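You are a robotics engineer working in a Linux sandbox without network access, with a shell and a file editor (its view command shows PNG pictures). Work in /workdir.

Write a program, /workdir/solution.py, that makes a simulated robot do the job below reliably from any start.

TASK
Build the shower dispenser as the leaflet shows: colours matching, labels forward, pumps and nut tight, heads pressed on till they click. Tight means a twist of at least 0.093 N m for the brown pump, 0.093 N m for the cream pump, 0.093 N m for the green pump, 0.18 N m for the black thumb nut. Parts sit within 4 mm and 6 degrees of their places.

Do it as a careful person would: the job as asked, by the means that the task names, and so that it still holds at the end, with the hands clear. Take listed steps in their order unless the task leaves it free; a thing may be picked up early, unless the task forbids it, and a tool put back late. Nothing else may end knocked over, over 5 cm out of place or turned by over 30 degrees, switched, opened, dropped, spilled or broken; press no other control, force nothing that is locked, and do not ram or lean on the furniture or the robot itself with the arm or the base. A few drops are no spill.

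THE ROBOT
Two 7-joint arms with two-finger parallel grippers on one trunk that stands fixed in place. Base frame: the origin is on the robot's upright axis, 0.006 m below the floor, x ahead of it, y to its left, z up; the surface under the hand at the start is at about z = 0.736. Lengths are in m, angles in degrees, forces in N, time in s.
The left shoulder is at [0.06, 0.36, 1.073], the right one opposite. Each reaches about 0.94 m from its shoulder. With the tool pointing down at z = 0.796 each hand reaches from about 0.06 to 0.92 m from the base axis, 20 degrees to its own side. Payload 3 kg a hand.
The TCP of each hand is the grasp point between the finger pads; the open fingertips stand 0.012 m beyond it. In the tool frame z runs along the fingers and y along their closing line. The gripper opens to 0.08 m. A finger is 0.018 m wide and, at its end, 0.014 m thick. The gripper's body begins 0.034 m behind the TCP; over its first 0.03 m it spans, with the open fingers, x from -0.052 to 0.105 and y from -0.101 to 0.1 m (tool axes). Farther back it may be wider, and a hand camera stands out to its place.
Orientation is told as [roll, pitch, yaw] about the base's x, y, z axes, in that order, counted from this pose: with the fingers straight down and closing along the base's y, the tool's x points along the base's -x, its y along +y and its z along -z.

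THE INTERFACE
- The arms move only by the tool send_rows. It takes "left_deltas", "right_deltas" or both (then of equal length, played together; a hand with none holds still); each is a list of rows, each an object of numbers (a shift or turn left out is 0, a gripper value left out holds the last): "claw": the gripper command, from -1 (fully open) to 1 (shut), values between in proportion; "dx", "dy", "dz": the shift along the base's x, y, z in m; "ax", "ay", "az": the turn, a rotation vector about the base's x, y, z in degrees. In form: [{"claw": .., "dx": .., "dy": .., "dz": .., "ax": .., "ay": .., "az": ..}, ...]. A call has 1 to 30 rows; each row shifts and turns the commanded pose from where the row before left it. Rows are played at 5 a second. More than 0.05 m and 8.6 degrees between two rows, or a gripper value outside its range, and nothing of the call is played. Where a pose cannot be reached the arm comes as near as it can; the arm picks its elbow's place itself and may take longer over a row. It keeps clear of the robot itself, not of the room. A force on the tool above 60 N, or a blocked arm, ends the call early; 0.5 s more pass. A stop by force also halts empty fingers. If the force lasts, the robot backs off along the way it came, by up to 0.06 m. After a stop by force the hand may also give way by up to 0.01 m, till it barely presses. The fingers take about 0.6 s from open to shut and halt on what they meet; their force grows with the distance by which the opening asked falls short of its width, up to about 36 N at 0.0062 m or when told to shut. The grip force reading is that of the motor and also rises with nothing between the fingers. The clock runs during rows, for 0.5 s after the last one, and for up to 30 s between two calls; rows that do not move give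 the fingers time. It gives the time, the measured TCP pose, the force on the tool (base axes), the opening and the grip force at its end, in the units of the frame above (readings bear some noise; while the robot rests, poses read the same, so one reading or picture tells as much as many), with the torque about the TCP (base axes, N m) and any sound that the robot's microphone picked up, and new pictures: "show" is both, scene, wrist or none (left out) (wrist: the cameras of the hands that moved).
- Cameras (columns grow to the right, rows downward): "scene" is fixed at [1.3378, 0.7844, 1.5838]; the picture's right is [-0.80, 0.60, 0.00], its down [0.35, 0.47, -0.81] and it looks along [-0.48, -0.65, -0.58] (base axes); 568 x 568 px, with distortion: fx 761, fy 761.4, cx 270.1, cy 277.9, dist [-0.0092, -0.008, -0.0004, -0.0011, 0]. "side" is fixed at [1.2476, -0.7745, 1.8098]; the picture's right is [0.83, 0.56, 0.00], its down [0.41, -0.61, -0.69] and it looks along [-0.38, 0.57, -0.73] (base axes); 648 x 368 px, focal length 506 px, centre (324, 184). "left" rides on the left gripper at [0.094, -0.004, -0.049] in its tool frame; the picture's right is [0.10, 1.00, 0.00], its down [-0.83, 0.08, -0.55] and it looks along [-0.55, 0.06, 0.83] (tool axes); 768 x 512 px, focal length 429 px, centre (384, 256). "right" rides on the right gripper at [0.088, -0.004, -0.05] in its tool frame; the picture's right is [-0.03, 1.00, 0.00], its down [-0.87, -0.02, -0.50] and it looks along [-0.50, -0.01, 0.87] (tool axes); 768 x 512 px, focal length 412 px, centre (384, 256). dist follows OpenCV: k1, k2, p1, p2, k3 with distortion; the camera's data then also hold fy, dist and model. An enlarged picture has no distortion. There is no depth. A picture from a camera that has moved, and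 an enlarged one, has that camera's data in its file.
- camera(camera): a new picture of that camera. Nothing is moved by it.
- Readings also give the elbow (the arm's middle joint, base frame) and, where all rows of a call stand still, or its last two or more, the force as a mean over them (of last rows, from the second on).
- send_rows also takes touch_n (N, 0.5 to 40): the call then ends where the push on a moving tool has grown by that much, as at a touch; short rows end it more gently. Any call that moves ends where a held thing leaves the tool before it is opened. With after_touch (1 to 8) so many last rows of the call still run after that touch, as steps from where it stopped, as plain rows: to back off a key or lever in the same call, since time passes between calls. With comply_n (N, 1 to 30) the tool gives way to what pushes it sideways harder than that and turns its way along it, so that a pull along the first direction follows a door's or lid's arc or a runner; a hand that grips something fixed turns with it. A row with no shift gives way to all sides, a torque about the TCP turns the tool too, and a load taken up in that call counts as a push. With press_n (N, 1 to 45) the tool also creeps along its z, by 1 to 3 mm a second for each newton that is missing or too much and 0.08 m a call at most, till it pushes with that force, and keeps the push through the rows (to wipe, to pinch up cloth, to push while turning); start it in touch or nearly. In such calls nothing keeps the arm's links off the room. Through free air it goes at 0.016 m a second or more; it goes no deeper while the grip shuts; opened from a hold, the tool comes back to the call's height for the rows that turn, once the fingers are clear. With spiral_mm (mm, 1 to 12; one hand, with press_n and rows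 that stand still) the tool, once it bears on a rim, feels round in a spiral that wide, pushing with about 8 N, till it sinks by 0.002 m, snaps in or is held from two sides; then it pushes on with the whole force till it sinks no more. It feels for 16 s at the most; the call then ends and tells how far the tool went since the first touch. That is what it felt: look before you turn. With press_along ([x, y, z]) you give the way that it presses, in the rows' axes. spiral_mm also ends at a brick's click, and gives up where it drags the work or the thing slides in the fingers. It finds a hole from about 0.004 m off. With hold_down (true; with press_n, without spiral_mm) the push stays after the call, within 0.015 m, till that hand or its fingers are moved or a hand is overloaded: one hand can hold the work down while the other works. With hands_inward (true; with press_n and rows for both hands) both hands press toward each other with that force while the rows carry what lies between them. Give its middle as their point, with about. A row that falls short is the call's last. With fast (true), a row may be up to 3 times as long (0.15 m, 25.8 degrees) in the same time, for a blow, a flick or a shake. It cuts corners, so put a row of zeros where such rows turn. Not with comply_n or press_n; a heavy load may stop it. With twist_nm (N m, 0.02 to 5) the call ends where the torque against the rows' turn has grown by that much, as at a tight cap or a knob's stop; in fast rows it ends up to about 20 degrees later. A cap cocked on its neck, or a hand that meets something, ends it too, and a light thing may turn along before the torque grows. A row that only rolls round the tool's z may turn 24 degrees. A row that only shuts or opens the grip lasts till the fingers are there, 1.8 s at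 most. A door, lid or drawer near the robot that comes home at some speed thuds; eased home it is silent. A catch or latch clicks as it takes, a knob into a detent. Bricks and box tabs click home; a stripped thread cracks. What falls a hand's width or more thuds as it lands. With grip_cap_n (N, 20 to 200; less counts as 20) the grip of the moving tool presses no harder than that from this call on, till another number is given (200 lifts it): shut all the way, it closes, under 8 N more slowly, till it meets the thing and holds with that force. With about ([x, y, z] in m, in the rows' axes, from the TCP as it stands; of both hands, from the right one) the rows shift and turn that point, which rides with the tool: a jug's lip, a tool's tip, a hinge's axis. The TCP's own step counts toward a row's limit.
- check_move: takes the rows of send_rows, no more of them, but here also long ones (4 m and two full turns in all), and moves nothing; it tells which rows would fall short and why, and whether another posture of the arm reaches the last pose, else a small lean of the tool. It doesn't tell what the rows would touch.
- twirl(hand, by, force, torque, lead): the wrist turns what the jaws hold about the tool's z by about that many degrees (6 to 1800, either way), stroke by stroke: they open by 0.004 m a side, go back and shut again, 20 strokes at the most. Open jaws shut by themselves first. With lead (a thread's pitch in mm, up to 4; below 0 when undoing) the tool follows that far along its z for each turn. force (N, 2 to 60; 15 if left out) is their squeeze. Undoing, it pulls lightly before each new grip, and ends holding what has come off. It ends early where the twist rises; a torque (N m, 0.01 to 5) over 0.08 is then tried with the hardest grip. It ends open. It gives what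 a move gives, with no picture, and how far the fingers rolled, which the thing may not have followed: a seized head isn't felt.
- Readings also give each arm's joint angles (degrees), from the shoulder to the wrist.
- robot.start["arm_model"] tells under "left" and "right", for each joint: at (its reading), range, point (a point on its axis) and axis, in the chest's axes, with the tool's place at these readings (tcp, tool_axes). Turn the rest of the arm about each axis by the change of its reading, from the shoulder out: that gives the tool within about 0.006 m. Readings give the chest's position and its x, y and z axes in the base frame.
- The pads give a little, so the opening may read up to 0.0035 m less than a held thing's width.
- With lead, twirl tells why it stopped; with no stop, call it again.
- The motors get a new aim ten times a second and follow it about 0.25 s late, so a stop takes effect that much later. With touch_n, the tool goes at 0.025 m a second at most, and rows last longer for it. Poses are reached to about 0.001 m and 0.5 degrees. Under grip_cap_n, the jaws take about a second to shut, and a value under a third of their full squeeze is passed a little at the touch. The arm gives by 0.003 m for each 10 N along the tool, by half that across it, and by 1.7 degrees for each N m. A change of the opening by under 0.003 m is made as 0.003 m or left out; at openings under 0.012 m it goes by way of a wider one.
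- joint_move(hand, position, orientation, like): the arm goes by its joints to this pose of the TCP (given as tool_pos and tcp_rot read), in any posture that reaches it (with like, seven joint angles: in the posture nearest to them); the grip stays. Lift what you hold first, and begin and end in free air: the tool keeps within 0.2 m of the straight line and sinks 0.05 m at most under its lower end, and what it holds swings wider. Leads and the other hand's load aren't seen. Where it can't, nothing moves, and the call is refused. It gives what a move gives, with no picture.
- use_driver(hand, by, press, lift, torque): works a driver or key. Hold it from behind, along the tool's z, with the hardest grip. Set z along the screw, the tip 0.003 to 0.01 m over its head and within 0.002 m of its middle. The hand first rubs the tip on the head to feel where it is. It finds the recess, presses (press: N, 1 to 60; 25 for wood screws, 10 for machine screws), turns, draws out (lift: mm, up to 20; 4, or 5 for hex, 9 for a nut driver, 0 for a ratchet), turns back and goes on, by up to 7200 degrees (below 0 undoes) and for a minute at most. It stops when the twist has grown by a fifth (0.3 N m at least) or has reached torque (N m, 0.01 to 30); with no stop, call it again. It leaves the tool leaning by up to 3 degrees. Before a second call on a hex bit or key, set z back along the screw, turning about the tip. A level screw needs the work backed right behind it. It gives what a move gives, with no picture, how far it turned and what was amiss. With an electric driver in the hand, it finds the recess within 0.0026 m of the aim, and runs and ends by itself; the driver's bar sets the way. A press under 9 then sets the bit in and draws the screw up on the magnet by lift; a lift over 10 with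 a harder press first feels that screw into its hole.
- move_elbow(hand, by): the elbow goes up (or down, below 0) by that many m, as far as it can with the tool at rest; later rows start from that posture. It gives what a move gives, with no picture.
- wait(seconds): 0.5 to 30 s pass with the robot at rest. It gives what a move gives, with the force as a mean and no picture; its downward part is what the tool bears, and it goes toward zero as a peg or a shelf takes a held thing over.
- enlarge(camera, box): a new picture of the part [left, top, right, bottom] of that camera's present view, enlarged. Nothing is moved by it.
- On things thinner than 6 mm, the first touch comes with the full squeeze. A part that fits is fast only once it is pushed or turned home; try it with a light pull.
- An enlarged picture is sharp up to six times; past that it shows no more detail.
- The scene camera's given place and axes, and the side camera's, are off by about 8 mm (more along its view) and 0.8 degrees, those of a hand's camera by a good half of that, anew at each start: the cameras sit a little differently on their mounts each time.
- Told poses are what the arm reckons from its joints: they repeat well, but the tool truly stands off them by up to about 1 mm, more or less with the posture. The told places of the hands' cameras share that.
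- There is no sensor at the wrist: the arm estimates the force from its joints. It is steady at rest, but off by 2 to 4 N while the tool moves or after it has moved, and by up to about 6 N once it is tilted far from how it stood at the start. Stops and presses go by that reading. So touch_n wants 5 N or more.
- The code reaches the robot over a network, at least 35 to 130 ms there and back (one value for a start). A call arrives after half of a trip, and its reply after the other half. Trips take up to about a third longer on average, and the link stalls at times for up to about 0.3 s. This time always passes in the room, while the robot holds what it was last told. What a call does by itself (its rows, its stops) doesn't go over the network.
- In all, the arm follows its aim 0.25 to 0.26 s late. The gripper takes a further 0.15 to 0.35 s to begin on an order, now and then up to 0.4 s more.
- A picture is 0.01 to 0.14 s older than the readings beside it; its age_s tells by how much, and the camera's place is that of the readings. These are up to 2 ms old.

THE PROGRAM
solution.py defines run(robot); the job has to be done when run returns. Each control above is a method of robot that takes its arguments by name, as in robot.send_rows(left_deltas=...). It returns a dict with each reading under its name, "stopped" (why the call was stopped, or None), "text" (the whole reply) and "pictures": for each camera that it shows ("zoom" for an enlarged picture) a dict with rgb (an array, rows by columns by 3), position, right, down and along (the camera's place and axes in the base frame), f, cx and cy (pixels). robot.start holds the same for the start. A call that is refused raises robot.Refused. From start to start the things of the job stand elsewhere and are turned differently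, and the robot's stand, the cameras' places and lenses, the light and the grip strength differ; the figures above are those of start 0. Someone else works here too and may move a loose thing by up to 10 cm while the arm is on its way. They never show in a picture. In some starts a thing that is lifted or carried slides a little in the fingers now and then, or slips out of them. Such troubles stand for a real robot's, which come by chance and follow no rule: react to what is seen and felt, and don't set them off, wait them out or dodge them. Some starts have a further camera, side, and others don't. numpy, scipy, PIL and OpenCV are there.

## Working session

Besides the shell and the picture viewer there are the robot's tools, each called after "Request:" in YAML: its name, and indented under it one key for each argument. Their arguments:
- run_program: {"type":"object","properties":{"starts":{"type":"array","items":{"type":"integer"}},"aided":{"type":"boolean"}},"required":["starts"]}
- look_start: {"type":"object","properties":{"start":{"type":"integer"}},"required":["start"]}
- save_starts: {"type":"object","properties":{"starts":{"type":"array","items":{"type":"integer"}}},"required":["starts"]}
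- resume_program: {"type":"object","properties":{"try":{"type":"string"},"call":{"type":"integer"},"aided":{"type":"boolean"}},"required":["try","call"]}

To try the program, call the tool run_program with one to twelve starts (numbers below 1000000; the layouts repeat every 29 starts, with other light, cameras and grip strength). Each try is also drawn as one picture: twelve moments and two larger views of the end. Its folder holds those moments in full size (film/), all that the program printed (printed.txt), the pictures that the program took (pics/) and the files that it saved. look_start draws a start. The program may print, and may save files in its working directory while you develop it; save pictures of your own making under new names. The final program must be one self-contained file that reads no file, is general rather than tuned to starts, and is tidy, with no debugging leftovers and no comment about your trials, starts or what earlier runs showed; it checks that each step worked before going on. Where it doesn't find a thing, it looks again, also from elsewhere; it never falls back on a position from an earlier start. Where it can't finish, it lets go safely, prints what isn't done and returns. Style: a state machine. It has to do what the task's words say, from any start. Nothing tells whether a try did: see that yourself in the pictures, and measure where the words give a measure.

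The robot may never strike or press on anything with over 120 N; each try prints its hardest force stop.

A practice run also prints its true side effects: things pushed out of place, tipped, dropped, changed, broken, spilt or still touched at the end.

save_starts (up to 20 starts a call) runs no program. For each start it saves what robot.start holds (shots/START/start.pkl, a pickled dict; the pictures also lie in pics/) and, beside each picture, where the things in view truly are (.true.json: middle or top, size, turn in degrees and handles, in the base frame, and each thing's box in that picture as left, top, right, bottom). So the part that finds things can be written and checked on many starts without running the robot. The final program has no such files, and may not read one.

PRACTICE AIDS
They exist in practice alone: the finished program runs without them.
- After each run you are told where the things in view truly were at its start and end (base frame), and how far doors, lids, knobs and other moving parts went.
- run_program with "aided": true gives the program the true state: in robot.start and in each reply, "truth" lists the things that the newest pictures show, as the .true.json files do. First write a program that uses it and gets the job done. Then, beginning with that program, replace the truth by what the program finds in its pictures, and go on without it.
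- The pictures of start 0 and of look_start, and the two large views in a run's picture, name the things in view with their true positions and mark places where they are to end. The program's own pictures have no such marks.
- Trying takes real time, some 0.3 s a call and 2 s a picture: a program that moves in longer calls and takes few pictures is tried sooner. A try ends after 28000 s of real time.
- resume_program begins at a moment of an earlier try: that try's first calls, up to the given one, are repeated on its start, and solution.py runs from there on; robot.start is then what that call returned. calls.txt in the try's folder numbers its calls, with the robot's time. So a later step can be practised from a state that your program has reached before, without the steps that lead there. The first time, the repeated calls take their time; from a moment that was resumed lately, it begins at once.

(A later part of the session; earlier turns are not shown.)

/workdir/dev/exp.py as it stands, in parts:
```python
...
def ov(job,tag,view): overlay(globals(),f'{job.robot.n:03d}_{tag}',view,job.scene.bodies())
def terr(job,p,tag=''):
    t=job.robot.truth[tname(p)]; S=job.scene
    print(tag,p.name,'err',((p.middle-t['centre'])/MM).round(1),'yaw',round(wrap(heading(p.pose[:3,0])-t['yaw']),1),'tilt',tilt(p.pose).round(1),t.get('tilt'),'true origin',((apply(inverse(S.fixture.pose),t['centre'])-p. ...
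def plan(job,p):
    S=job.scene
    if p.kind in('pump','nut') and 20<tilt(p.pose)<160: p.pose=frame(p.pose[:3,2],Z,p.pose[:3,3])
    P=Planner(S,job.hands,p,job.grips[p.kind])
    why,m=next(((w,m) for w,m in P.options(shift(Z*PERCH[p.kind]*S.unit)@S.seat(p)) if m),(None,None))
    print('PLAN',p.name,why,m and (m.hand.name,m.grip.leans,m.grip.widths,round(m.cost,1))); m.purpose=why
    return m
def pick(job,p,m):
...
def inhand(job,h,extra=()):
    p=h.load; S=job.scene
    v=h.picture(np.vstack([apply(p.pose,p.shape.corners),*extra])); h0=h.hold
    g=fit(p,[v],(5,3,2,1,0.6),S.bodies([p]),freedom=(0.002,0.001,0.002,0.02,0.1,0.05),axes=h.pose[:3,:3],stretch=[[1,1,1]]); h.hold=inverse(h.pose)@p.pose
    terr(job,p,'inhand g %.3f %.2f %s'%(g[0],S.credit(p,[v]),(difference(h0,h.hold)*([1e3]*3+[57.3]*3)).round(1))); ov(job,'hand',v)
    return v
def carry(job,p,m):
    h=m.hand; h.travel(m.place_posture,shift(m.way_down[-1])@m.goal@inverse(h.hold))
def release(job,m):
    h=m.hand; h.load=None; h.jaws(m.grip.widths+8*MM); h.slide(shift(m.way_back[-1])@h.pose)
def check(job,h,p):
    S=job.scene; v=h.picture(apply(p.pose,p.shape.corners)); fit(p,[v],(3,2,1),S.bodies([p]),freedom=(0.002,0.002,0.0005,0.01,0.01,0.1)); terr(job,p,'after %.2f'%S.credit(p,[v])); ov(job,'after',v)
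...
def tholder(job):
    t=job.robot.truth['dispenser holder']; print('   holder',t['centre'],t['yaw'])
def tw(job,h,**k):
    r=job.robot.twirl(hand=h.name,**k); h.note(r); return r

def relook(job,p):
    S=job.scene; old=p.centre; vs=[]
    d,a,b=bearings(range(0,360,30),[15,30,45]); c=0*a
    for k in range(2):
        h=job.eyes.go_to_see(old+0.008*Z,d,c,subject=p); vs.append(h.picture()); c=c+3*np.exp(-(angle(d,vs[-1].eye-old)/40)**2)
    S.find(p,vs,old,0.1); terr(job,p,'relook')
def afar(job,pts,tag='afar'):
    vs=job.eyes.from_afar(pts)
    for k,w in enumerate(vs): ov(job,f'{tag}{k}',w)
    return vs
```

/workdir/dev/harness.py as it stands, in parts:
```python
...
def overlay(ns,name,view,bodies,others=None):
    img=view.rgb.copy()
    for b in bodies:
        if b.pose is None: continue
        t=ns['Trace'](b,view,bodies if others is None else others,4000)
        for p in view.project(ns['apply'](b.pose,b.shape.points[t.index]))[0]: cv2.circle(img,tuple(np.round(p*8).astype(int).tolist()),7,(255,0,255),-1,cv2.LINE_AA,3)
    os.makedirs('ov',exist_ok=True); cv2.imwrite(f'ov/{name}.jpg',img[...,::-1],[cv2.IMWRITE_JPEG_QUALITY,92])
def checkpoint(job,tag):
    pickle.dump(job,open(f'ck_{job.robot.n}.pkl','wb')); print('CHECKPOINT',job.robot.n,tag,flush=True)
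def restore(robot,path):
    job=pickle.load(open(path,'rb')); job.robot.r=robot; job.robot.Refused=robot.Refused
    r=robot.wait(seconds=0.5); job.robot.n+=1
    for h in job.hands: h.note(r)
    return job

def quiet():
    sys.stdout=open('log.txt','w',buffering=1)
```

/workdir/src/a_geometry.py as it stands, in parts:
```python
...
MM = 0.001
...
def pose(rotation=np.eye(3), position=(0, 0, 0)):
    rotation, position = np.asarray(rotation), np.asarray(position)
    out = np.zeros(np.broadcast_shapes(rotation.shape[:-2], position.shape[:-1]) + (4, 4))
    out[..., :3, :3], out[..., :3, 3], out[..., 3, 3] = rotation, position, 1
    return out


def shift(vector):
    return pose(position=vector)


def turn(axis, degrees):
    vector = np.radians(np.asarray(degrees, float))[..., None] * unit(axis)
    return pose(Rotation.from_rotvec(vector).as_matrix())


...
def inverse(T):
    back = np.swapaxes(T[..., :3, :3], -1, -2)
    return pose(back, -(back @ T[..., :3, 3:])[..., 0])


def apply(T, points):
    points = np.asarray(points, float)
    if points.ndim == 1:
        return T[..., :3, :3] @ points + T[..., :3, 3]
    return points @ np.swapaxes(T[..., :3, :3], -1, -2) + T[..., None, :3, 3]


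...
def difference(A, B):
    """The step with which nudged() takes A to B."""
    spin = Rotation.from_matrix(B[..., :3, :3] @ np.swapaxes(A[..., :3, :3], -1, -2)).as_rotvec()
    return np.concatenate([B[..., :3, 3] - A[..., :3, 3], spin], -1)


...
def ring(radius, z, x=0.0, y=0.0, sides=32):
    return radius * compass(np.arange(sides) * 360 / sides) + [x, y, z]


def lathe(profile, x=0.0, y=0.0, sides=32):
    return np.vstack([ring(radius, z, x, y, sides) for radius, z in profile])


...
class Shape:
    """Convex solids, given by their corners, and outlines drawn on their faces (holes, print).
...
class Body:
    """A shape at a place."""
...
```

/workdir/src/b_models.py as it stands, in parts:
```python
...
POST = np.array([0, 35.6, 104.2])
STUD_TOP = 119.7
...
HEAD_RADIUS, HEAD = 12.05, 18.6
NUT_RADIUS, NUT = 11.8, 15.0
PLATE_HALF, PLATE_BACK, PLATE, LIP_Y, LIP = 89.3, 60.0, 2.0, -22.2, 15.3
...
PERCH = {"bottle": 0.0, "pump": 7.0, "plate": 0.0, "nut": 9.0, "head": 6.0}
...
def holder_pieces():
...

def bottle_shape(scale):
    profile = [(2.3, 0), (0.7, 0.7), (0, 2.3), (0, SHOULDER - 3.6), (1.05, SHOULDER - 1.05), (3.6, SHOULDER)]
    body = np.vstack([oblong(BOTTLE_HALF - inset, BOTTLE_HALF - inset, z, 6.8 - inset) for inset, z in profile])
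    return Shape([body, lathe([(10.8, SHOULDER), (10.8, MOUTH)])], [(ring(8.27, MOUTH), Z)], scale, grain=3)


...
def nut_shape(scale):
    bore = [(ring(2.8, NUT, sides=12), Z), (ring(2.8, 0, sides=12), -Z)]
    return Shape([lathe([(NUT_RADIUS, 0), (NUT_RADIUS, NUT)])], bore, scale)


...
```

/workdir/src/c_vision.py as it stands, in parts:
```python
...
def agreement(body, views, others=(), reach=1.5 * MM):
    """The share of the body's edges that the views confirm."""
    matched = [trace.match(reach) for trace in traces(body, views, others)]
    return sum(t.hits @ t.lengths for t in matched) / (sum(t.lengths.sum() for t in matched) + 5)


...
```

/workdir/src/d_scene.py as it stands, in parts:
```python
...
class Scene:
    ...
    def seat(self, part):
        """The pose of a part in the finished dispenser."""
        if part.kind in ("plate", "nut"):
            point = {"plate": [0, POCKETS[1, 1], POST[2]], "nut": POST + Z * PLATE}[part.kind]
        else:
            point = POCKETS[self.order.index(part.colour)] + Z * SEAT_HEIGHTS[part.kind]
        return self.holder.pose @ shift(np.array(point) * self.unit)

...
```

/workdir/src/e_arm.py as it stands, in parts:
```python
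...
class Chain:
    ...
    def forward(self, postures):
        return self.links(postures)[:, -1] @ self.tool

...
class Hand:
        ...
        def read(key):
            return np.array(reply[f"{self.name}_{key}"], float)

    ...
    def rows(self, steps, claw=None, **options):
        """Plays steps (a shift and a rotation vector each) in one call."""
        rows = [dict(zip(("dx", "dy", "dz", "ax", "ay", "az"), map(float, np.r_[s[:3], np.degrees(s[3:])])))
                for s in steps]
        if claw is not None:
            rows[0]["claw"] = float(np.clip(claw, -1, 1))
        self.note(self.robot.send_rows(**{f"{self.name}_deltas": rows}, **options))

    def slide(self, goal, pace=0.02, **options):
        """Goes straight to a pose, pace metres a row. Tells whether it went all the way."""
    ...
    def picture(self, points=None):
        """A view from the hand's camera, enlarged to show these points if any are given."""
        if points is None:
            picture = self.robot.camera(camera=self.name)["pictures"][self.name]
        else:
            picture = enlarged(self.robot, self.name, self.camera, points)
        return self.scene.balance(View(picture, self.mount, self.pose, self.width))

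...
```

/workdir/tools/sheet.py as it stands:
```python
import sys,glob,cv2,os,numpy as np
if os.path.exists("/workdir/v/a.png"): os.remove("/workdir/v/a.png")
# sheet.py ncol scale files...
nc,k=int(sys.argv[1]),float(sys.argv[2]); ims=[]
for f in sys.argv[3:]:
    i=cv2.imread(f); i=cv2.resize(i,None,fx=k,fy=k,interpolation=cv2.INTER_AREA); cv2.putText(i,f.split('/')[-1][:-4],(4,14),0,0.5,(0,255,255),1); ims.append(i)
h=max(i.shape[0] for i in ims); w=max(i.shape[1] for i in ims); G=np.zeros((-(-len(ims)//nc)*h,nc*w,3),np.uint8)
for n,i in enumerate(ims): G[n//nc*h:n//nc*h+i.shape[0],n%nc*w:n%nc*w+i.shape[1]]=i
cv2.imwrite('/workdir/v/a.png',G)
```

View /workdir/v/a.png

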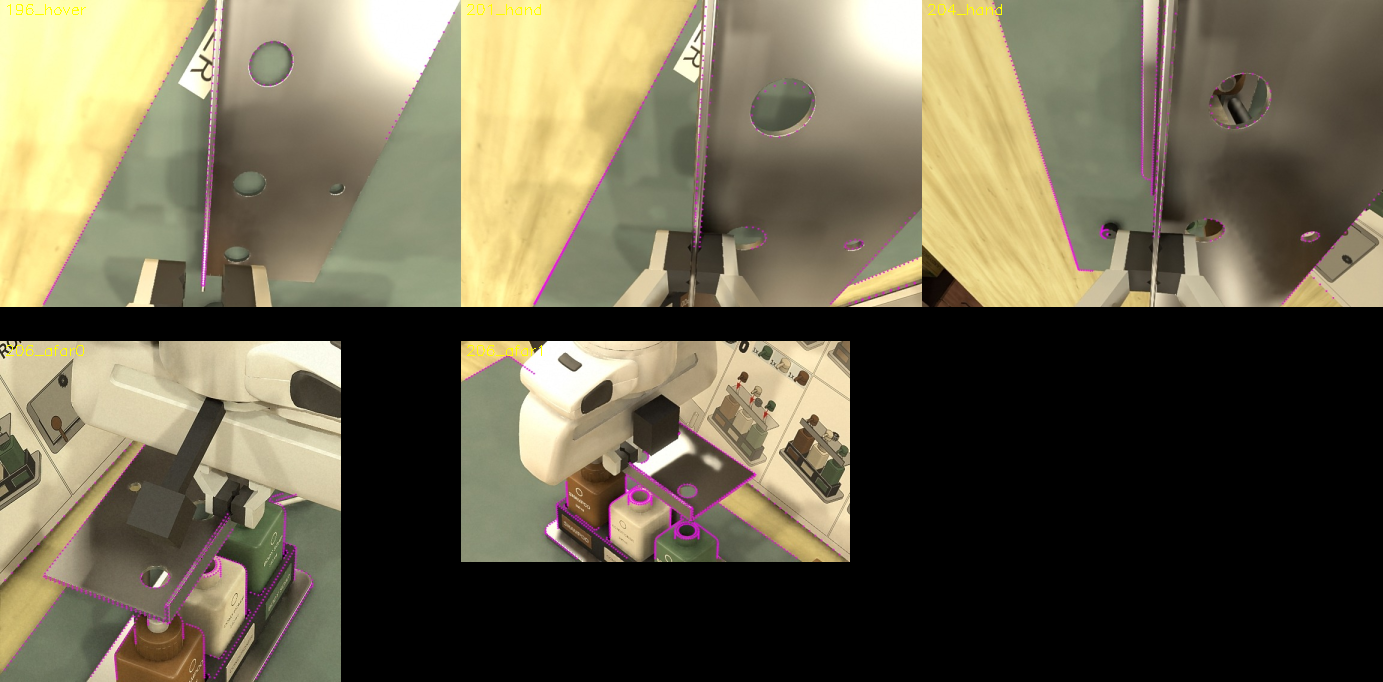

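```bash
cd /workdir && cat > solution.py <<'E'
import sys; sys.path[:0]=['/workdir/src','/workdir/dev']
from exp import *
def probe(job,h,tool,offs,up,**k):
    R=job.scene.holder.pose[:3,:3]
    for o in offs:
        d=R@np.r_[o,0]*MM
        h.slide(shift(Z*(tool[2,3]+up*MM-h.pose[2,3]))@h.pose); h.slide(shift(d+Z*up*MM)@tool); h.slide(shift(d-Z*0.004)@tool,0.0015,touch_n=6)
        print('PROBE',o,((h.pose[:3,3]-tool[:3,3])@R/MM).round(1))
def run(robot):
    quiet(); job=restore(robot,'/workdir/runs/017_start28/ck_207.pkl'); S=job.scene; R=S.holder.pose[:3,:3]
    p=S.parts['plate','steel']; m=job.move; h=m.hand; tool=S.seat(p)@inverse(h.hold)
    probe(job,h,tool,[(0,0),(1.5,0),(-1.5,0),(2.5,0),(-2.5,0),(0,2),(0,-2),(3,0)],19)
    h.rows(np.zeros((5,6)),press_n=8,spiral_mm=4); print('SPIRAL',((h.pose[:3,3]-tool[:3,3])@R/MM).round(1)); inhand(job,h); tholder(job)
    probe(job,h,tool,[(0,0)],19)
    release(job,m); p.pose=S.seat(p); check(job,h,p); tholder(job)
    checkpoint(job,'plate on')
    p=S.parts['nut','black']; relook(job,p)
    m=plan(job,p); h=m.hand; pick(job,p,m); carry(job,p,m); v=inhand(job,h,[S.at(POST)[None]])
    tool=shift(-Z*PERCH['nut']*S.unit)@m.goal@inverse(h.hold)
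    probe(job,h,tool,[(3,0),(0,3),(2,0),(-2,0),(0,2),(0,-2),(1,0),(-1,0),(0,1),(0,-1),(0,0)],17); v=inhand(job,h,[S.at(POST)[None]])
    job.move=m; checkpoint(job,'nut on')
    for k in range(4):
        r=tw(job,h,by=720,force=20,torque=0.26,lead=1.5); ov(job,'tw',h.picture(apply(p.pose,p.shape.solids[0]))); terr(job,p,'twirl'); tholder(job)
        if r['stopped']: break
    h.load=None; p.pose=S.seat(p); h.slide(shift(0.05*Z)@h.pose); check(job,h,p); tholder(job)
    checkpoint(job,'nut done')
E
```

```text
(no output)
```

Request:
resume_program:
  try: "017_start28"
  call: 207
  aided: true

```text
start 28: the program ran to its end; ended at 542 s after 90 calls; force stops 0; side effects: none; picture: runs/018_start28/film.png
truly, at the start (base frame, m): brown dispenser bottle middle [0.641, -0.174, 0.786], turned -52.0 degrees; cream dispenser bottle middle [0.523, -0.285, 0.777], turned 54.0 degrees; green dispenser bottle middle [0.638, -0.255, 0.786], turned -67.0 degrees; lock plate middle [0.845, -0.228, 0.748], turned 122.0 degrees; brown pump middle [0.769, 0.056, 0.755], turned 144.0 degrees; cream pump middle [0.646, 0.111, 0.755], turned 50.0 degrees; green pump middle [0.665, 0.196, 0.755], turned -104.0 degrees; black thumb nut middle [0.758, 0.179, 0.748], turned 142.0 degrees; brown pump head middle [0.56, 0.117, 0.75], turned -11.0 degrees; cream pump head middle [0.709, 0.29, 0.75], turned -162.0 degrees; green pump head middle [0.555, 0.237, 0.75], turned -126.0 degrees; dispenser holder middle [0.667, -0.027, 0.8], turned 92.0 degrees; shower dispenser leaflet middle [0.419, -0.026, 0.862], turned 87.0 degrees; dispenser work board middle [0.696, -0.026, 0.77], turned 92.0 degrees; blue pyjama top middle [0.642, -0.586, 0.768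], its own corners (two of the hem, then the upper outer ends) [[0.635, -0.507, 0.738], [0.645, -0.579, 0.737], [0.545, -0.638, 0.737], [0.717, -0.529, 0.737]], the middle of its top edge [0.621, -0.671, 0.741], 21% lying open
truly, at the end (base frame, m): brown dispenser bottle middle [0.682, -0.089, 0.793], turned 92.0 degrees; cream dispenser bottle middle [0.68, -0.028, 0.793], turned 92.0 degrees; green dispenser bottle middle [0.678, 0.033, 0.793], turned 92.0 degrees; lock plate middle [0.663, -0.03, 0.851], turned 91.0 degrees; brown pump middle [0.682, -0.089, 0.816], turned -175.0 degrees; cream pump middle [0.651, 0.108, 0.754], turned -28.0 degrees; green pump middle [0.67, 0.193, 0.754], turned -26.0 degrees; black thumb nut middle [0.649, -0.028, 0.854], turned 109.0 degrees; brown pump head middle [0.562, 0.115, 0.75], turned -11.0 degrees; cream pump head middle [0.71, 0.29, 0.75], turned -162.0 degrees; dispenser holder middle [0.669, -0.029, 0.8], turned 92.0 degrees; dispenser work board middle [0.699, -0.027, 0.77], turned 92.0 degrees; shower dispenser leaflet middle [0.419, -0.026, 0.862], turned 87.0 degrees
```

```bash
cd /workdir; cut -c1-330 runs/018_start28/log.txt | grep -v "send_.*| $"; python tools/sheet.py 3 0.6 runs/018_start28/ov/*
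```

```text
PROBE (0, 0) [ 0.3 -0.2  1.9]
PROBE (1.5, 0) [ 1.3  0.1 11.3]
PROBE (-1.5, 0) [-1.5 -0.6  2.5]
PROBE (2.5, 0) [ 1.9 -0.8  0.7]
PROBE (-2.5, 0) [-1.7 -0.1  2.7]
PROBE (0, 2) [-0.2  1.   2.6]
PROBE (0, -2) [ 0.4 -1.1  2.2]
PROBE (3, 0) [ 2.1 -0.8 -0.7]
   #233 r send_  {press_n: 8, spiral_mm: 4} z 0.8636 F [0.9, 0.4, 6.9] Tz 0.11 w 2.1 g 33.8  | the right tool went since the first touch: [0.0031, -0.0024, 0.0019]
SPIRAL [-0.2 -3.7  1.1]
inhand g 1.010 0.80 [ 0.5  0.6 -0.1 -1.   2.6 -0. ] steel plate err [-0.5  0.1  1.5] yaw -0.0 tilt 2.2 4 true origin [ -0.6 -15.2 104.1]
   holder [0.669, -0.029, 0.8] 92.0
PROBE (0, 0) [-0.4 -1.6  2.3]
after 0.76 steel plate err [-1.5 -0.1  0.4] yaw -0.5 tilt 2.1 4 true origin [ -0.6 -13.2 104.1]
   holder [0.669, -0.029, 0.8] 92.0
CHECKPOINT 240 plate on
relook black nut err [-0.4 -0.3 -0.1] yaw -171.1 tilt 1.1 0 true origin [ 206.9 -100.3   -0.4]
PLAN black nut seat ('left', 0.0, 0.023221265563683362, 0.8)
before black nut err [-0.4 -0.3 -0.1] yaw -171.1 tilt 1.1 0 true origin [ 206.9 -100.3   -0.4]
hover 0.73 black nut err [-0.5 -0.3 -0.1] yaw -171.6 tilt 1.1 0 true origin [ 206.9 -100.3   -0.4]
inhand g 1.039 0.43 [-0.2 -0.1 -0.3  0.1  0.7 -0. ] black nut err [-1.1  0.9  0.8] yaw -171.5 tilt 1.8 0 true origin [ 205.8 -101.3   60.6]
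inhand g 0.875 0.29 [-1.6 -0.8 -2.2 -0.  -5.1 -0. ] black nut err [-0.4  0.1  2.5] yaw -171.3 tilt 5.2 2 true origin [ -1.7  35.7 146. ]
PROBE (3, 0) [ 3.1 -0.3 16.1]
PROBE (0, 3) [-0.1  2.8 15.9]
PROBE (2, 0) [ 1.8  0.1 15.9]
PROBE (-2, 0) [-2.6 -0.  15.7]
PROBE (0, 2) [-0.1  2.  15.9]
PROBE (0, -2) [ 0.2 -2.  15.9]
PROBE (1, 0) [ 0.9 -0.7 16. ]
PROBE (-1, 0) [-1.2 -0.5 15.6]
PROBE (0, 1) [ 0.   1.5 15.7]
PROBE (0, -1) [-0.1 -1.1 15.7]
PROBE (0, 0) [ 0.2  0.  15.5]
inhand g 0.874 0.29 [-0.1  0.7 -0.5  0.1 -1.7  0.1] black nut err [-0.4 -0.7  2.9] yaw -170.2 tilt 1.8 3 true origin [  1.3  34.6 119.5]
CHECKPOINT 293 nut on
   #294 l twirl  {by: 720, force: 20, torque: 0.26, lead: 1.5} z 0.8753 F [-0.7, 1.3, -0.5] Tz 0.03 w 0.0 g 0.0 STOP the grip shut on nothing | fingers rolled: 370.0 strokes: 3
twirl black nut err [-12.5   1.1  15.9] yaw -177.8 tilt 2.0 4 true origin [ -0.2  18.4 107.3]
   holder [0.669, -0.029, 0.8] 92.0
after 0.16 black nut err [-17.7  -0.7  -1.1] yaw -17.4 tilt 0.2 4 true origin [ -0.2  18.4 107.3]
   holder [0.669, -0.029, 0.8] 92.0
CHECKPOINT 297 nut done
```

View /workdir/v/a.png

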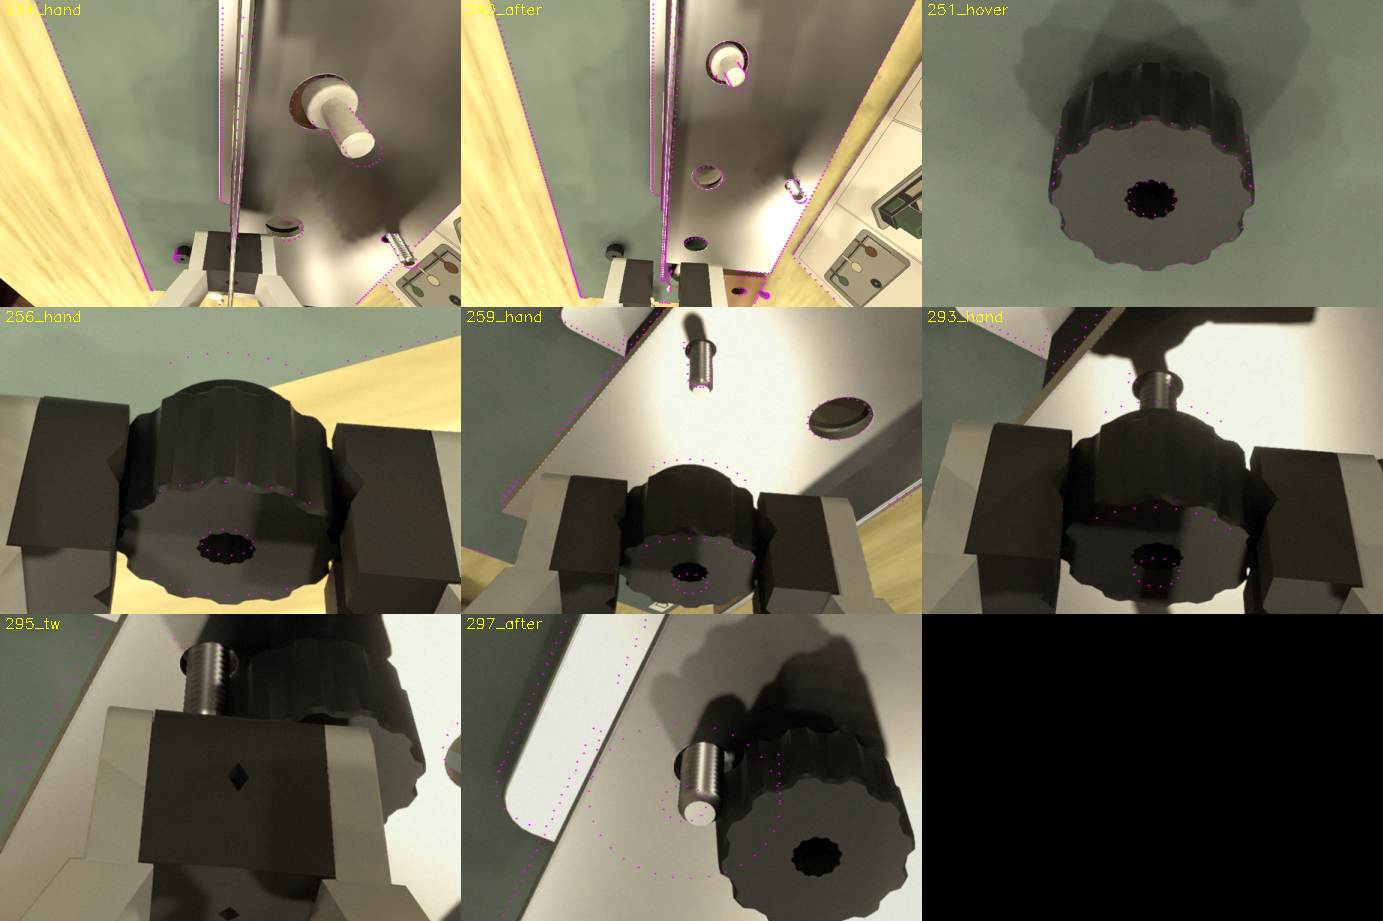

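```bash
cd /workdir && python - <<'E'
p='src/b_models.py'; s=open(p).read()
s=s.replace("return Shape([lathe([(NUT_RADIUS, 0), (NUT_RADIUS, NUT)])], bore, scale)","return Shape([lathe([(NUT_RADIUS, 4.3), (NUT_RADIUS, NUT)]), lathe([(7.5, 0), (7.5, 4.3)])], bore, scale)")
s=s.replace("NUT_RADIUS, NUT = 11.8, 15.0","NUT_RADIUS, NUT = 11.6, 15.0")
s=s.replace("def bottle_shape(scale):",'''def stud_shape(scale):
    return Shape(holder_pieces()[0][-1:], [(ring(1.8, STUD_TOP, *POST[:2], 12), Z)], scale, spacing=0.7)


def bottle_shape(scale):''')
open(p,'w').write(s)
E
cat >> dev/exp.py <<'E'
def probe(job,h,tool,offs,up,down=4):
    R=job.scene.holder.pose[:3,:3]
    for o in offs:
        d=R@np.r_[o,0]*MM
        h.slide(shift(Z*(tool[2,3]+up*MM-h.pose[2,3]))@h.pose); h.slide(shift(d+Z*up*MM)@tool); h.slide(shift(d-Z*down*MM)@tool,0.001,touch_n=5)
        print('PROBE',o,((h.pose[:3,3]-tool[:3,3])@R/MM).round(1))
def two_sides(job,h,body,pts,others):
    s=1 if h.posture[6]<0 else -1; T=h.pose; vs=[h.picture(pts)]
    q=h.posture.copy(); q[6]+=s*np.pi/2; sg=np.sign(difference(T,h.chain.forward(q)[0])[3:]@T[:3,2])
    h.slide(T@turn(Z,90*sg)); vs.append(h.picture(pts)); h.slide(T); P=body.pose
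    for use in ([vs[0]],[vs[1]],vs):
        body.pose=P; fit(body,use,(4,3,2,1,0.5),others,(0.003,0.003,0.0003,1e-6,1e-6,1e-6)); print('two sides',(difference(P,body.pose)[:3]/MM).round(2),round(agreement(body,use,others,0.5*MM),2))
    for k,v in enumerate(vs): overlay(globals(),f'{job.robot.n:03d}_side{k}',v,[body]+others)
E
cat > solution.py <<'E'
import sys; sys.path[:0]=['/workdir/src','/workdir/dev']
from exp import *
def run(robot):
    quiet(); job=restore(robot,'/workdir/runs/018_start28/ck_240.pkl'); S=job.scene; R=S.holder.pose[:3,:3]
    p=S.parts['nut','black']; p.shape=nut_shape(S.unit/MM); p.core=(p.shape.solids[0].min(0)+p.shape.solids[0].max(0))/2; relook(job,p)
    S.holder.pose=shift([0.002,-0.002,0])@S.holder.pose
    m=plan(job,p); h=m.hand; pick(job,p,m); carry(job,p,m); v=inhand(job,h,[S.at(POST)[None]])
    stud=Body(stud_shape(S.unit/MM),S.holder.pose)
    two_sides(job,h,stud,np.vstack([apply(p.pose,p.shape.corners),apply(stud.pose,stud.shape.corners)]),[p,S.parts['plate','steel']])
    m.goal=shift(difference(S.holder.pose,stud.pose)[:3])@m.goal; S.holder.pose=stud.pose
    tool=shift(-Z*PERCH['nut']*S.unit)@m.goal@inverse(h.hold)
    probe(job,h,tool,[(2,0),(1,0),(-1,0),(0,1),(0,-1),(0,0)],18); v=inhand(job,h,[S.at(POST)[None]])
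    job.move=m; checkpoint(job,'nut on')
    print(np.degrees(h.posture))
    for k in range(3):
        h.rows([np.r_[0,0,0,np.radians(15)*h.pose[:3,2]]]*3,press_n=5); print('roll',((h.pose[:3,3]-tool[:3,3])@R/MM).round(1),np.degrees(h.posture[6]))
    for k in range(10):
        r=tw(job,h,by=540,force=20,torque=0.26,lead=1.5); ov(job,'tw',h.picture(apply(p.pose,p.shape.solids[0]))); terr(job,p,'twirl'); tholder(job)
        if r['stopped']: break
    h.load=None; p.pose=S.seat(p); h.slide(shift(0.05*Z)@h.pose); check(job,h,p); tholder(job)
    checkpoint(job,'nut done')
E
```

```text
(no output)
```

Request:
resume_program:
  try: "018_start28"
  call: 240
  aided: true

```text
start 28: the program ran to its end; ended at 914 s after 67 calls; force stops 0; side effects: none; picture: runs/019_start28/film.png
truly, at the start (base frame, m): brown dispenser bottle middle [0.641, -0.174, 0.786], turned -52.0 degrees; cream dispenser bottle middle [0.523, -0.285, 0.777], turned 54.0 degrees; green dispenser bottle middle [0.638, -0.255, 0.786], turned -67.0 degrees; lock plate middle [0.845, -0.228, 0.748], turned 122.0 degrees; brown pump middle [0.769, 0.056, 0.755], turned 144.0 degrees; cream pump middle [0.646, 0.111, 0.755], turned 50.0 degrees; green pump middle [0.665, 0.196, 0.755], turned -104.0 degrees; black thumb nut middle [0.758, 0.179, 0.748], turned 142.0 degrees; brown pump head middle [0.56, 0.117, 0.75], turned -11.0 degrees; cream pump head middle [0.709, 0.29, 0.75], turned -162.0 degrees; green pump head middle [0.555, 0.237, 0.75], turned -126.0 degrees; dispenser holder middle [0.667, -0.027, 0.8], turned 92.0 degrees; shower dispenser leaflet middle [0.419, -0.026, 0.862], turned 87.0 degrees; dispenser work board middle [0.696, -0.026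, 0.77], turned 92.0 degrees; blue pyjama top middle [0.642, -0.586, 0.768], its own corners (two of the hem, then the upper outer ends) [[0.635, -0.507, 0.738], [0.645, -0.579, 0.737], [0.545, -0.638, 0.737], [0.717, -0.529, 0.737]], the middle of its top edge [0.621, -0.671, 0.741], 21% lying open
truly, at the end (base frame, m): brown dispenser bottle middle [0.682, -0.07, 0.793], turned 91.0 degrees; cream dispenser bottle middle [0.681, -0.009, 0.793], turned 91.0 degrees; green dispenser bottle middle [0.679, 0.052, 0.793], turned 91.0 degrees; lock plate middle [0.662, -0.011, 0.851], turned 90.0 degrees; brown pump middle [0.682, -0.07, 0.816], turned -175.0 degrees; cream pump middle [0.66, 0.126, 0.754], turned -28.0 degrees; green pump middle [0.679, 0.21, 0.754], turned -26.0 degrees; black thumb nut middle [0.632, -0.032, 0.856], turned 58.0 degrees; brown pump head middle [0.57, 0.133, 0.75], turned -11.0 degrees; cream pump head middle [0.719, 0.307, 0.75], turned -162.0 degrees; green pump head middle [0.565, 0.253, 0.75], turned -126.0 degrees; dispenser holder middle [0.67, -0.009, 0.8], turned 91.0 degrees; dispenser work board middle [0.706, -0.01, 0.77], turned 92.0 degrees; shower dispenser leaflet middle [0.419, -0.026, 0.862], turned 87.0 degrees
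```

```bash
cd /workdir; cut -c1-330 runs/019_start28/log.txt | grep -v "send_.*| $"; python tools/sheet.py 4 0.45 runs/019_start28/ov/*
```

```text
relook black nut err [-0.5 -0.4 -0.3] yaw -82.9 tilt 0.4 0 true origin [ 206.9 -100.3   -0.4]
PLAN black nut seat ('left', 0.0, 0.023221265563683362, 0.8)
before black nut err [-0.5 -0.4 -0.3] yaw -82.9 tilt 0.4 0 true origin [ 206.9 -100.3   -0.4]
hover 0.59 black nut err [-0.3 -0.1 -0.3] yaw -82.1 tilt 0.4 0 true origin [ 206.9 -100.3   -0.4]
inhand g 1.029 0.64 [-0.1 -0.1 -0.  -0.2  1.   0. ] black nut err [-0.3  0.  -0.3] yaw -82.1 tilt 0.5 0 true origin [ 205.9 -100.3   60.6]
inhand g 1.033 0.65 [ 0.2  0.4  0.2 -0.   0.3  0. ] black nut err [-0.2 -0.1  0.2] yaw -92.2 tilt 0.2 1 true origin [ -0.8  32.7 144.9]
two sides [0.23 0.17 0.1 ] 0.62
two sides [0.08 0.1  0.09] 0.53
two sides [0.11 0.12 0.06] 0.61
PROBE (2, 0) [ 1.5 -0.  13. ]
PROBE (1, 0) [0.3 0.5 6.6]
PROBE (-1, 0) [-0.9  0.5 12.8]
PROBE (0, 1) [-0.5  0.6 13. ]
PROBE (0, -1) [ 0.4 -1.3 12.8]
PROBE (0, 0) [ 0.   0.  12.9]
inhand g 1.035 0.65 [ 0.1 -0.1  0.2 -0.2 -2.3 -0. ] black nut err [ 0.6 -0.  -0.4] yaw -95.5 tilt 1.8 3 true origin [ -1.8  33.7 119.5]
CHECKPOINT 282 nut on
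[  33.9   38.9    0.3   91.3    0.2   50.5 -144.3]
roll [-1.6 -0.2 12.8] -185.0
roll [-3.9  2.8 17.1] -210.10000000000002
roll [-0.4  0.3 12.9] -209.6
   #286 l twirl  {by: 540, force: 20, torque: 0.26, lead: 1.5} z 0.8715 F [0.7, 0.8, -0.4] Tz -0.04 w 35.6 g 0.0  | fingers rolled: 540.0 strokes: 5
twirl black nut err [ 0.9 -2.4  7.3] yaw -97.5 tilt 0.8 4 true origin [  2.3  33.6 108.3]
   holder [0.67, -0.009, 0.8] 91.0
   #288 l twirl  {by: 540, force: 20, torque: 0.26, lead: 1.5} z 0.8719 F [1.5, 0.7, 1.0] Tz -0.11 w 34.7 g 0.2  | fingers rolled: 540.0 strokes: 5
twirl black nut err [1.1 1.8 7.7] yaw 82.8 tilt 0.9 4 true origin [ -1.8  33.7 108.3]
   holder [0.67, -0.009, 0.8] 91.0
   #290 l twirl  {by: 540, force: 20, torque: 0.26, lead: 1.5} z 0.8712 F [-0.6, 0.8, 1.3] Tz -0.09 w 34.7 g 0.0  | fingers rolled: 540.0 strokes: 5
twirl black nut err [ 0.6 -3.5  7. ] yaw -97.7 tilt 1.1 4 true origin [  3.3  33.6 108.3]
   holder [0.67, -0.009, 0.8] 91.0
   #292 l twirl  {by: 540, force: 20, torque: 0.26, lead: 1.5} z 0.8717 F [-1.4, 0.6, -2.8] Tz -0.02 w 34.7 g 0.1  | fingers rolled: 540.0 strokes: 5
twirl black nut err [1.3 2.8 7.5] yaw 82.2 tilt 1.8 4 true origin [ -2.8  34.8 108.3]
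   holder [0.67, -0.009, 0.8] 91.0
   #294 l twirl  {by: 540, force: 20, torque: 0.26, lead: 1.5} z 0.8719 F [1.2, 1.1, 1.4] Tz 0.03 w 34.7 g 0.1  | fingers rolled: 540.0 strokes: 5
twirl black nut err [ 1.  -3.8  7.7] yaw -98.5 tilt 1.3 4 true origin [  4.3  34.6 108.3]
   holder [0.67, -0.009, 0.8] 91.0
   #296 l twirl  {by: 540, force: 20, torque: 0.26, lead: 1.5} z 0.8721 F [1.3, 0.2, 0.9] Tz -0.06 w 34.5 g 0.1  | fingers rolled: 540.0 strokes: 5
twirl black nut err [1.2 0.9 7.9] yaw 82.5 tilt 1.6 4 true origin [ -0.8  34.7 108.3]
   holder [0.67, -0.009, 0.8] 91.0
   #298 l twirl  {by: 540, force: 20, torque: 0.26, lead: 1.5} z 0.8716 F [1.5, 1.1, -1.2] Tz -0.08 w 34.7 g 0.1  | fingers rolled: 540.0 strokes: 5
twirl black nut err [ 1.  -2.2  7.4] yaw -97.9 tilt 1.6 4 true origin [  1.3  34.6 108.3]
   holder [0.67, -0.009, 0.8] 91.0
   #300 l twirl  {by: 540, force: 20, torque: 0.26, lead: 1.5} z 0.8721 F [0.5, 0.5, 0.7] Tz -0.02 w 34.7 g 0.1  | fingers rolled: 540.0 strokes: 5
twirl black nut err [1.8 2.7 7.9] yaw 82.9 tilt 1.6 4 true origin [ -2.8  34.8 108.3]
   holder [0.67, -0.009, 0.8] 91.0
   #302 l twirl  {by: 540, force: 20, torque: 0.26, lead: 1.5} z 0.8716 F [-0.5, -0.3, 1.0] Tz -0.07 w 34.7 g 0.1  | fingers rolled: 540.0 strokes: 5
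twirl black nut err [ 0.8 -3.8  7.4] yaw -97.9 tilt 1.6 4 true origin [  4.3  33.5 108.3]
   holder [0.67, -0.009, 0.8] 91.0
   #304 l twirl  {by: 540, force: 20, torque: 0.26, lead: 1.5} z 0.8718 F [0.6, 1.2, -0.4] Tz 0.02 w 34.7 g 0.1  | fingers rolled: 540.0 strokes: 5
twirl black nut err [1.6 3.  6.6] yaw 82.5 tilt 1.8 4 true origin [ -3.8  35.8 109.4]
   holder [0.67, -0.009, 0.8] 91.0
after 0.54 black nut err [ 1.1 -1.  -2.7] yaw 34.1 tilt 0.1 4 true origin [ -3.8  35.8 109.4]
   holder [0.67, -0.009, 0.8] 91.0
CHECKPOINT 307 nut done
```

```bash
cd /workdir && cat > solution.py <<'E'
import sys; sys.path[:0]=['/workdir/src','/workdir/dev']
from exp import *
def spiral(job,h,tool,n,mm):
    t=time.time(); h.rows(np.zeros((3,6)),press_n=n,spiral_mm=mm); print('SPIRAL',((h.pose[:3,3]-tool[:3,3])@job.scene.holder.pose[:3,:3]/MM).round(1),round(time.time()-t))
def run(robot):
    quiet(); job=restore(robot,'/workdir/runs/019_start28/ck_282.pkl'); S=job.scene; R=S.holder.pose[:3,:3]
    p=S.parts['nut','black']; m=job.move; h=m.hand
    tool=shift(-Z*PERCH['nut']*S.unit)@m.goal@inverse(h.hold)
    for o,n,mm in (((0,0),5,2),((-1,0),5,2),((0,-1.5),8,3),((1.5,1),5,3)):
        probe(job,h,tool,[o],16); spiral(job,h,tool,n,mm); inhand(job,h,[S.at(POST)[None]]); tholder(job)
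    for k in range(5):
        r=tw(job,h,by=360,force=20,torque=0.26,lead=1.5); ov(job,'tw',h.picture(apply(p.pose,p.shape.solids[0]))); terr(job,p,'twirl'); tholder(job)
        if r['stopped']: break
    h.load=None; p.pose=S.seat(p); h.slide(shift(0.05*Z)@h.pose); check(job,h,p); tholder(job)
    checkpoint(job,'nut done')
    p=S.parts['head','cream']; relook(job,p); S.order=('cream','brown','green')
    m=plan(job,p); h=m.hand; pick(job,p,m); carry(job,p,m); q=S.parts['pump','brown']; v=inhand(job,h,[apply(q.pose,q.shape.solids[2])])
    stem=Body(Shape([lathe([(3.15, BOSS_TOP), (3.15, STEM_TOP - 0.5), (2.65, STEM_TOP)], sides=12)],[(ring(2.65,STEM_TOP),Z)],S.unit/MM,0.7),shift([0.002,-0.002,0])@q.pose)
    two_sides(job,h,stem,np.vstack([apply(p.pose,p.shape.corners),apply(stem.pose,stem.shape.corners)]),[p])
    m.goal[:2,3]=stem.pose[:2,3]; job.move=m; checkpoint(job,'head above')
    tool=shift(-Z*PERCH['head']*S.unit)@m.goal@inverse(h.hold)
    probe(job,h,tool,[(2,0),(1,0),(-1,0),(0,1),(0,-1),(0,0),(1.5,0)],15); spiral(job,h,tool,6,3); inhand(job,h,[apply(q.pose,q.shape.solids[2])])
    checkpoint(job,'head on')
    for n in (10,15,20,25,30,35,44):
        h.rows(np.zeros((6,6)),press_n=n); print('PRESS',n,((h.pose[:3,3]-tool[:3,3])@R/MM).round(1)); inhand(job,h,[apply(q.pose,q.shape.solids[2])])
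        if 'click' in h.text: break
    release(job,m); check(job,h,p); afar(job,apply(p.pose,p.shape.corners))
E
```

```text
(no output)
```

Request:
resume_program:
  try: "019_start28"
  call: 282
  aided: true

```text
start 28: the program ran to its end; ended at 809 s after 95 calls; force stops 0; side effects: the hand isn't clear of shower set pump0; picture: runs/020_start28/film.png
truly, at the start (base frame, m): brown dispenser bottle middle [0.641, -0.174, 0.786], turned -52.0 degrees; cream dispenser bottle middle [0.523, -0.285, 0.777], turned 54.0 degrees; green dispenser bottle middle [0.638, -0.255, 0.786], turned -67.0 degrees; lock plate middle [0.845, -0.228, 0.748], turned 122.0 degrees; brown pump middle [0.769, 0.056, 0.755], turned 144.0 degrees; cream pump middle [0.646, 0.111, 0.755], turned 50.0 degrees; green pump middle [0.665, 0.196, 0.755], turned -104.0 degrees; black thumb nut middle [0.758, 0.179, 0.748], turned 142.0 degrees; brown pump head middle [0.56, 0.117, 0.75], turned -11.0 degrees; cream pump head middle [0.709, 0.29, 0.75], turned -162.0 degrees; green pump head middle [0.555, 0.237, 0.75], turned -126.0 degrees; dispenser holder middle [0.667, -0.027, 0.8], turned 92.0 degrees; shower dispenser leaflet middle [0.419, -0.026, 0.862], turned 87.0 degrees; dispenser work board middle [0.696, -0.026, 0.77], turned 92.0 degrees; blue pyjama top middle [0.642, -0.586, 0.768], its own corners (two of the hem, then the upper outer ends) [[0.635, -0.507, 0.738], [0.645, -0.579, 0.737], [0.545, -0.638, 0.737], [0.717, -0.529, 0.737]], the middle of its top edge [0.621, -0.671, 0.741], 21% lying open
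truly, at the end (base frame, m): brown dispenser bottle middle [0.676, -0.089, 0.793], turned 90.0 degrees; cream dispenser bottle middle [0.675, -0.027, 0.793], turned 91.0 degrees; green dispenser bottle middle [0.674, 0.034, 0.793], turned 91.0 degrees; lock plate middle [0.657, -0.027, 0.851], turned 89.0 degrees; brown pump middle [0.676, -0.089, 0.816], turned -176.0 degrees; cream pump middle [0.652, 0.108, 0.754], turned -28.0 degrees; green pump middle [0.671, 0.193, 0.754], turned -26.0 degrees; black thumb nut middle [0.629, -0.027, 0.855], turned 158.0 degrees; cream pump head middle [0.785, -0.031, 0.75], turned -64.0 degrees; green pump head middle [0.557, 0.235, 0.75], turned -125.0 degrees; dispenser holder middle [0.664, -0.027, 0.8], turned 91.0 degrees; dispenser work board middle [0.699, -0.027, 0.77], turned 92.0 degrees; shower dispenser leaflet middle [0.419, -0.026, 0.862], turned 87.0 degrees
```

```bash
cd /workdir; cut -c1-330 runs/020_start28/log.txt | grep -v "send_.*| $"; python tools/sheet.py 4 0.45 runs/020_start28/ov/*
```

```text
PROBE (0, 0) [-0.9 -0.4 12.6]
   #287 l send_  {press_n: 5, spiral_mm: 2} z 0.8746 F [0.8, -1.1, 7.1] Tz -0.12 w 22.0 g 34.0  | the left tool went since the first touch: [-0.0001, 0.0024, 0.0]
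SPIRAL [ 2.2 -0.  12.5] 42
inhand g 1.031 0.69 [-0.5 -0.2 -0.5  0.2  0.1  0. ] black nut err [ 0.6  0.2 -0.1] yaw -101.7 tilt 0.1 1 true origin [  0.3  34.7 119.5]
   holder [0.664, -0.027, 0.8] 91.0
PROBE (-1, 0) [-1.2 -0.4 12.5]
   #292 l send_  {press_n: 5, spiral_mm: 2} z 0.8747 F [-1.2, -0.3, 6.3] Tz -0.13 w 21.9 g 34.0  | the left tool went since the first touch: [-0.0003, 0.0022, 0.0]
SPIRAL [ 0.8 -0.3 12.6] 42
inhand g 1.036 0.68 [ 0.  -0.1  0.1 -0.1  0.2 -0. ] black nut err [-0.1 -0.1 -0.1] yaw -101.5 tilt 0.2 1 true origin [ -0.8  33.7 119.5]
   holder [0.664, -0.027, 0.8] 91.0
PROBE (0, -1.5) [ 0.1 -1.3 12.8]
   #297 l send_  {press_n: 8, spiral_mm: 3} z 0.8629 F [0.5, -0.4, -0.2] Tz -0.04 w 21.8 g 33.9 STOP row 3: it sank and bears again, or is held from two sides | the left tool went since the first touch: [0.0085, 0.0015, -0.0118]
SPIRAL [  1.1 -10.3   0.8] 25
inhand g 1.069 0.44 [ 0.4  0.4  0.3  0.1 -0.1  0. ] black nut err [ 0.3  0.1 -0.2] yaw -100.4 tilt 0.4 2 true origin [ -1.1  23.5 107.3]
   holder [0.664, -0.027, 0.8] 91.0
PROBE (1.5, 1) [ 1.4  0.8 12.5]
   #302 l send_  {press_n: 5, spiral_mm: 3} z 0.8686 F [-0.1, -0.1, 0.4] Tz 0.03 w 21.7 g 33.8 STOP row 3: it sank and bears again, or is held from two sides | the left tool went since the first touch: [-0.004, 0.0017, -0.006]
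SPIRAL [3.2 4.8 6.5] 12
inhand g 1.037 0.61 [-0.1 -0.2 -0.1  0.   0.6  0. ] black nut err [ 0.   0.  -0.5] yaw -99.4 tilt 1.0 0 true origin [  1.4  38.7 113.4]
   holder [0.664, -0.027, 0.8] 91.0
   #304 l twirl  {by: 360, force: 20, torque: 0.26, lead: 1.5} z 0.8675 F [1.6, -0.7, -0.7] Tz -0.06 w 34.9 g 0.1  | fingers rolled: 360.0 strokes: 3
twirl black nut err [-0.1  0.2 -0.6] yaw -97.2 tilt 1.1 0 true origin [  1.4  38.7 112.4]
   holder [0.664, -0.027, 0.8] 91.0
   #306 l twirl  {by: 360, force: 20, torque: 0.26, lead: 1.5} z 0.8665 F [1.9, -0.9, -0.1] Tz -0.11 w 34.9 g 0.1  | fingers rolled: 360.0 strokes: 3
twirl black nut err [-0.   0.1 -0.6] yaw -97.4 tilt 2.0 0 true origin [  1.4  38.7 111.4]
   holder [0.664, -0.027, 0.8] 91.0
   #308 l twirl  {by: 360, force: 20, torque: 0.26, lead: 1.5} z 0.8658 F [1.7, 0.2, 0.2] Tz -0.16 w 34.9 g 0.0  | fingers rolled: 360.0 strokes: 3
twirl black nut err [ 0.  -0.  -0.3] yaw -97.0 tilt 2.5 0 true origin [  1.4  38.7 110.4]
   holder [0.664, -0.027, 0.8] 91.0
   #310 l twirl  {by: 360, force: 20, torque: 0.26, lead: 1.5} z 0.8649 F [0.7, 0.8, 0.5] Tz -0.07 w 34.9 g 0.0  | fingers rolled: 360.0 strokes: 3
twirl black nut err [-0.2 -0.  -0.2] yaw -96.8 tilt 3.0 0 true origin [  1.4  38.7 109.4]
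   holder [0.664, -0.027, 0.8] 91.0
   #312 l twirl  {by: 360, force: 20, torque: 0.26, lead: 1.5} z 0.8643 F [0.8, -0.1, 0.6] Tz -0.05 w 35.0 g 0.1  | fingers rolled: 360.0 strokes: 3
twirl black nut err [0.9 0.4 0.2] yaw -97.0 tilt 3.7 0 true origin [  1.4  38.7 108.3]
   holder [0.664, -0.027, 0.8] 91.0
after 0.25 black nut err [ 6.1 -1.2 -2.1] yaw -66.4 tilt 0.1 0 true origin [  1.4  38.7 108.3]
   holder [0.664, -0.027, 0.8] 91.0
CHECKPOINT 315 nut done
relook cream head err [ 0.9 -0.1  0. ] yaw -0.1 tilt 0.6 0 true origin [321.1 -39.4  -0.2]
PLAN cream head seat ('left', 0.0, 0.023713241529015636, 0.9)
before cream head err [ 0.9 -0.1  0. ] yaw -0.1 tilt 0.6 0 true origin [321.1 -39.4  -0.2]
hover 0.77 cream head err [ 0.8 -0.4  0.1] yaw -0.0 tilt 0.6 0 true origin [321.1 -39.4  -0.2]
inhand g 1.018 0.28 [ 0.2 -0.1  0.3 -0.3  1.  -0.9] cream head err [ 0.5 -0.6 -0.1] yaw 0.8 tilt 0.8 0 true origin [321.1 -39.4  60.8]
inhand g 1.020 0.46 [ 0.2  0.6  0.1 -0.1 -0.1 -0.1] cream head err [ 0.2 -0.2  0.1] yaw 0.9 tilt 0.3 1 true origin [-64.5 -13.2 156.3]
two sides [ 0.04 -0.47  0.  ] 0.21
two sides [1.62 0.7  0.03] 0.19
two sides [1.66 0.63 0.01] 0.2
CHECKPOINT 335 head above
PROBE (2, 0) [ 1.9 -0.1 10.6]
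PROBE (1, 0) [ 1.2 -0.1 10.4]
PROBE (-1, 0) [-0.8 -0.8 10.3]
PROBE (0, 1) [-0.   1.6 10.5]
PROBE (0, -1) [-0.6 -1.3 10.5]
PROBE (0, 0) [-0.1 -0.1 10.4]
PROBE (1.5, 0) [ 0.6 -0.2 10.2]
   #357 l send_  {press_n: 6, spiral_mm: 3} z 0.8860 F [1.1, 1.4, 6.9] Tz 0.01 w 22.4 g 33.8  | the left tool went since the first touch: [0.0007, -0.0024, 0.0003]
SPIRAL [-1.6 -0.8 10.6] 42
inhand g 1.018 0.56 [-0.3 -0.4 -0.3 -0.5 -0.3 -0.7] cream head err [ 0.2 -0.2  0.1] yaw 1.1 tilt 0.7 2 true origin [-64.6 -15.2 130.9]
CHECKPOINT 358 head on
PRESS 10 [-1.8 -1.1 10.5]
inhand g 1.018 0.61 [-0.  -0.  -0.  -0.4 -0.2  0. ] cream head err [-0.5 -0.2 -0. ] yaw 1.5 tilt 1.3 2 true origin [-64.6 -16.2 130.9]
PRESS 15 [-1.7 -1.3 10.4]
inhand g 1.016 0.58 [-0.  -0.  -0.  -0.2 -0.2  0.1] cream head err [-0.3 -0.1  0.9] yaw 1.4 tilt 1.6 2 true origin [-64.6 -16.2 129.9]
PRESS 20 [-1.7 -1.8  9.8]
inhand g 1.021 0.60 [-0.2  0.1 -0.4 -0.2 -1.3 -0.5] cream head err [ 0.2 -0.   0.4] yaw 1.9 tilt 2.7 2 true origin [-64.6 -16.2 129.9]
PRESS 25 [-1.9 -2.   9.6]
inhand g 1.021 0.58 [-0.1  0.2 -0.2 -0.4 -0.7 -0.4] cream head err [ 0.5 -0.3  0.4] yaw 2.3 tilt 3.5 3 true origin [-64.6 -16.2 129.9]
PRESS 30 [-1.8 -2.5  9.6]
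inhand g 1.021 0.61 [-0.1  0.  -0.1 -0.3 -1.   0. ] cream head err [ 0.1 -0.1  1.4] yaw 1.3 tilt 4.6 4 true origin [-64.6 -17.3 128.9]
PRESS 35 [-1.  -3.6  4. ]
inhand g 1.056 0.21 [-0.3 -0.5 -0.2 -0.1 -1.8  1.7] cream head err [ 2.   0.9 12.6] yaw -9.2 tilt 6.1 52 true origin [-64.6 -16.2 111.6]
PRESS 44 [-0.3 -6.8 -4.7]
inhand g 0.985 0.25 [-0.6 -0.3 -0.8 -0.  -2.  -2.6] cream head err [2.7 2.3 6.5] yaw -9.3 tilt 7.9 55 true origin [-64.7 -18.3 109.6]
   #374 l send_ [0.0, -0.0, 50.0]  z 0.8917 F [2.8, 0.4, -1.1] Tz -0.11 w 31.6 g 0.0  | heard: thud
after 0.09 cream head err [-82.7 -56.4 114.7] yaw 157.2 tilt 7.9 180 true origin [  -7.2 -106.3   -0.2]
```

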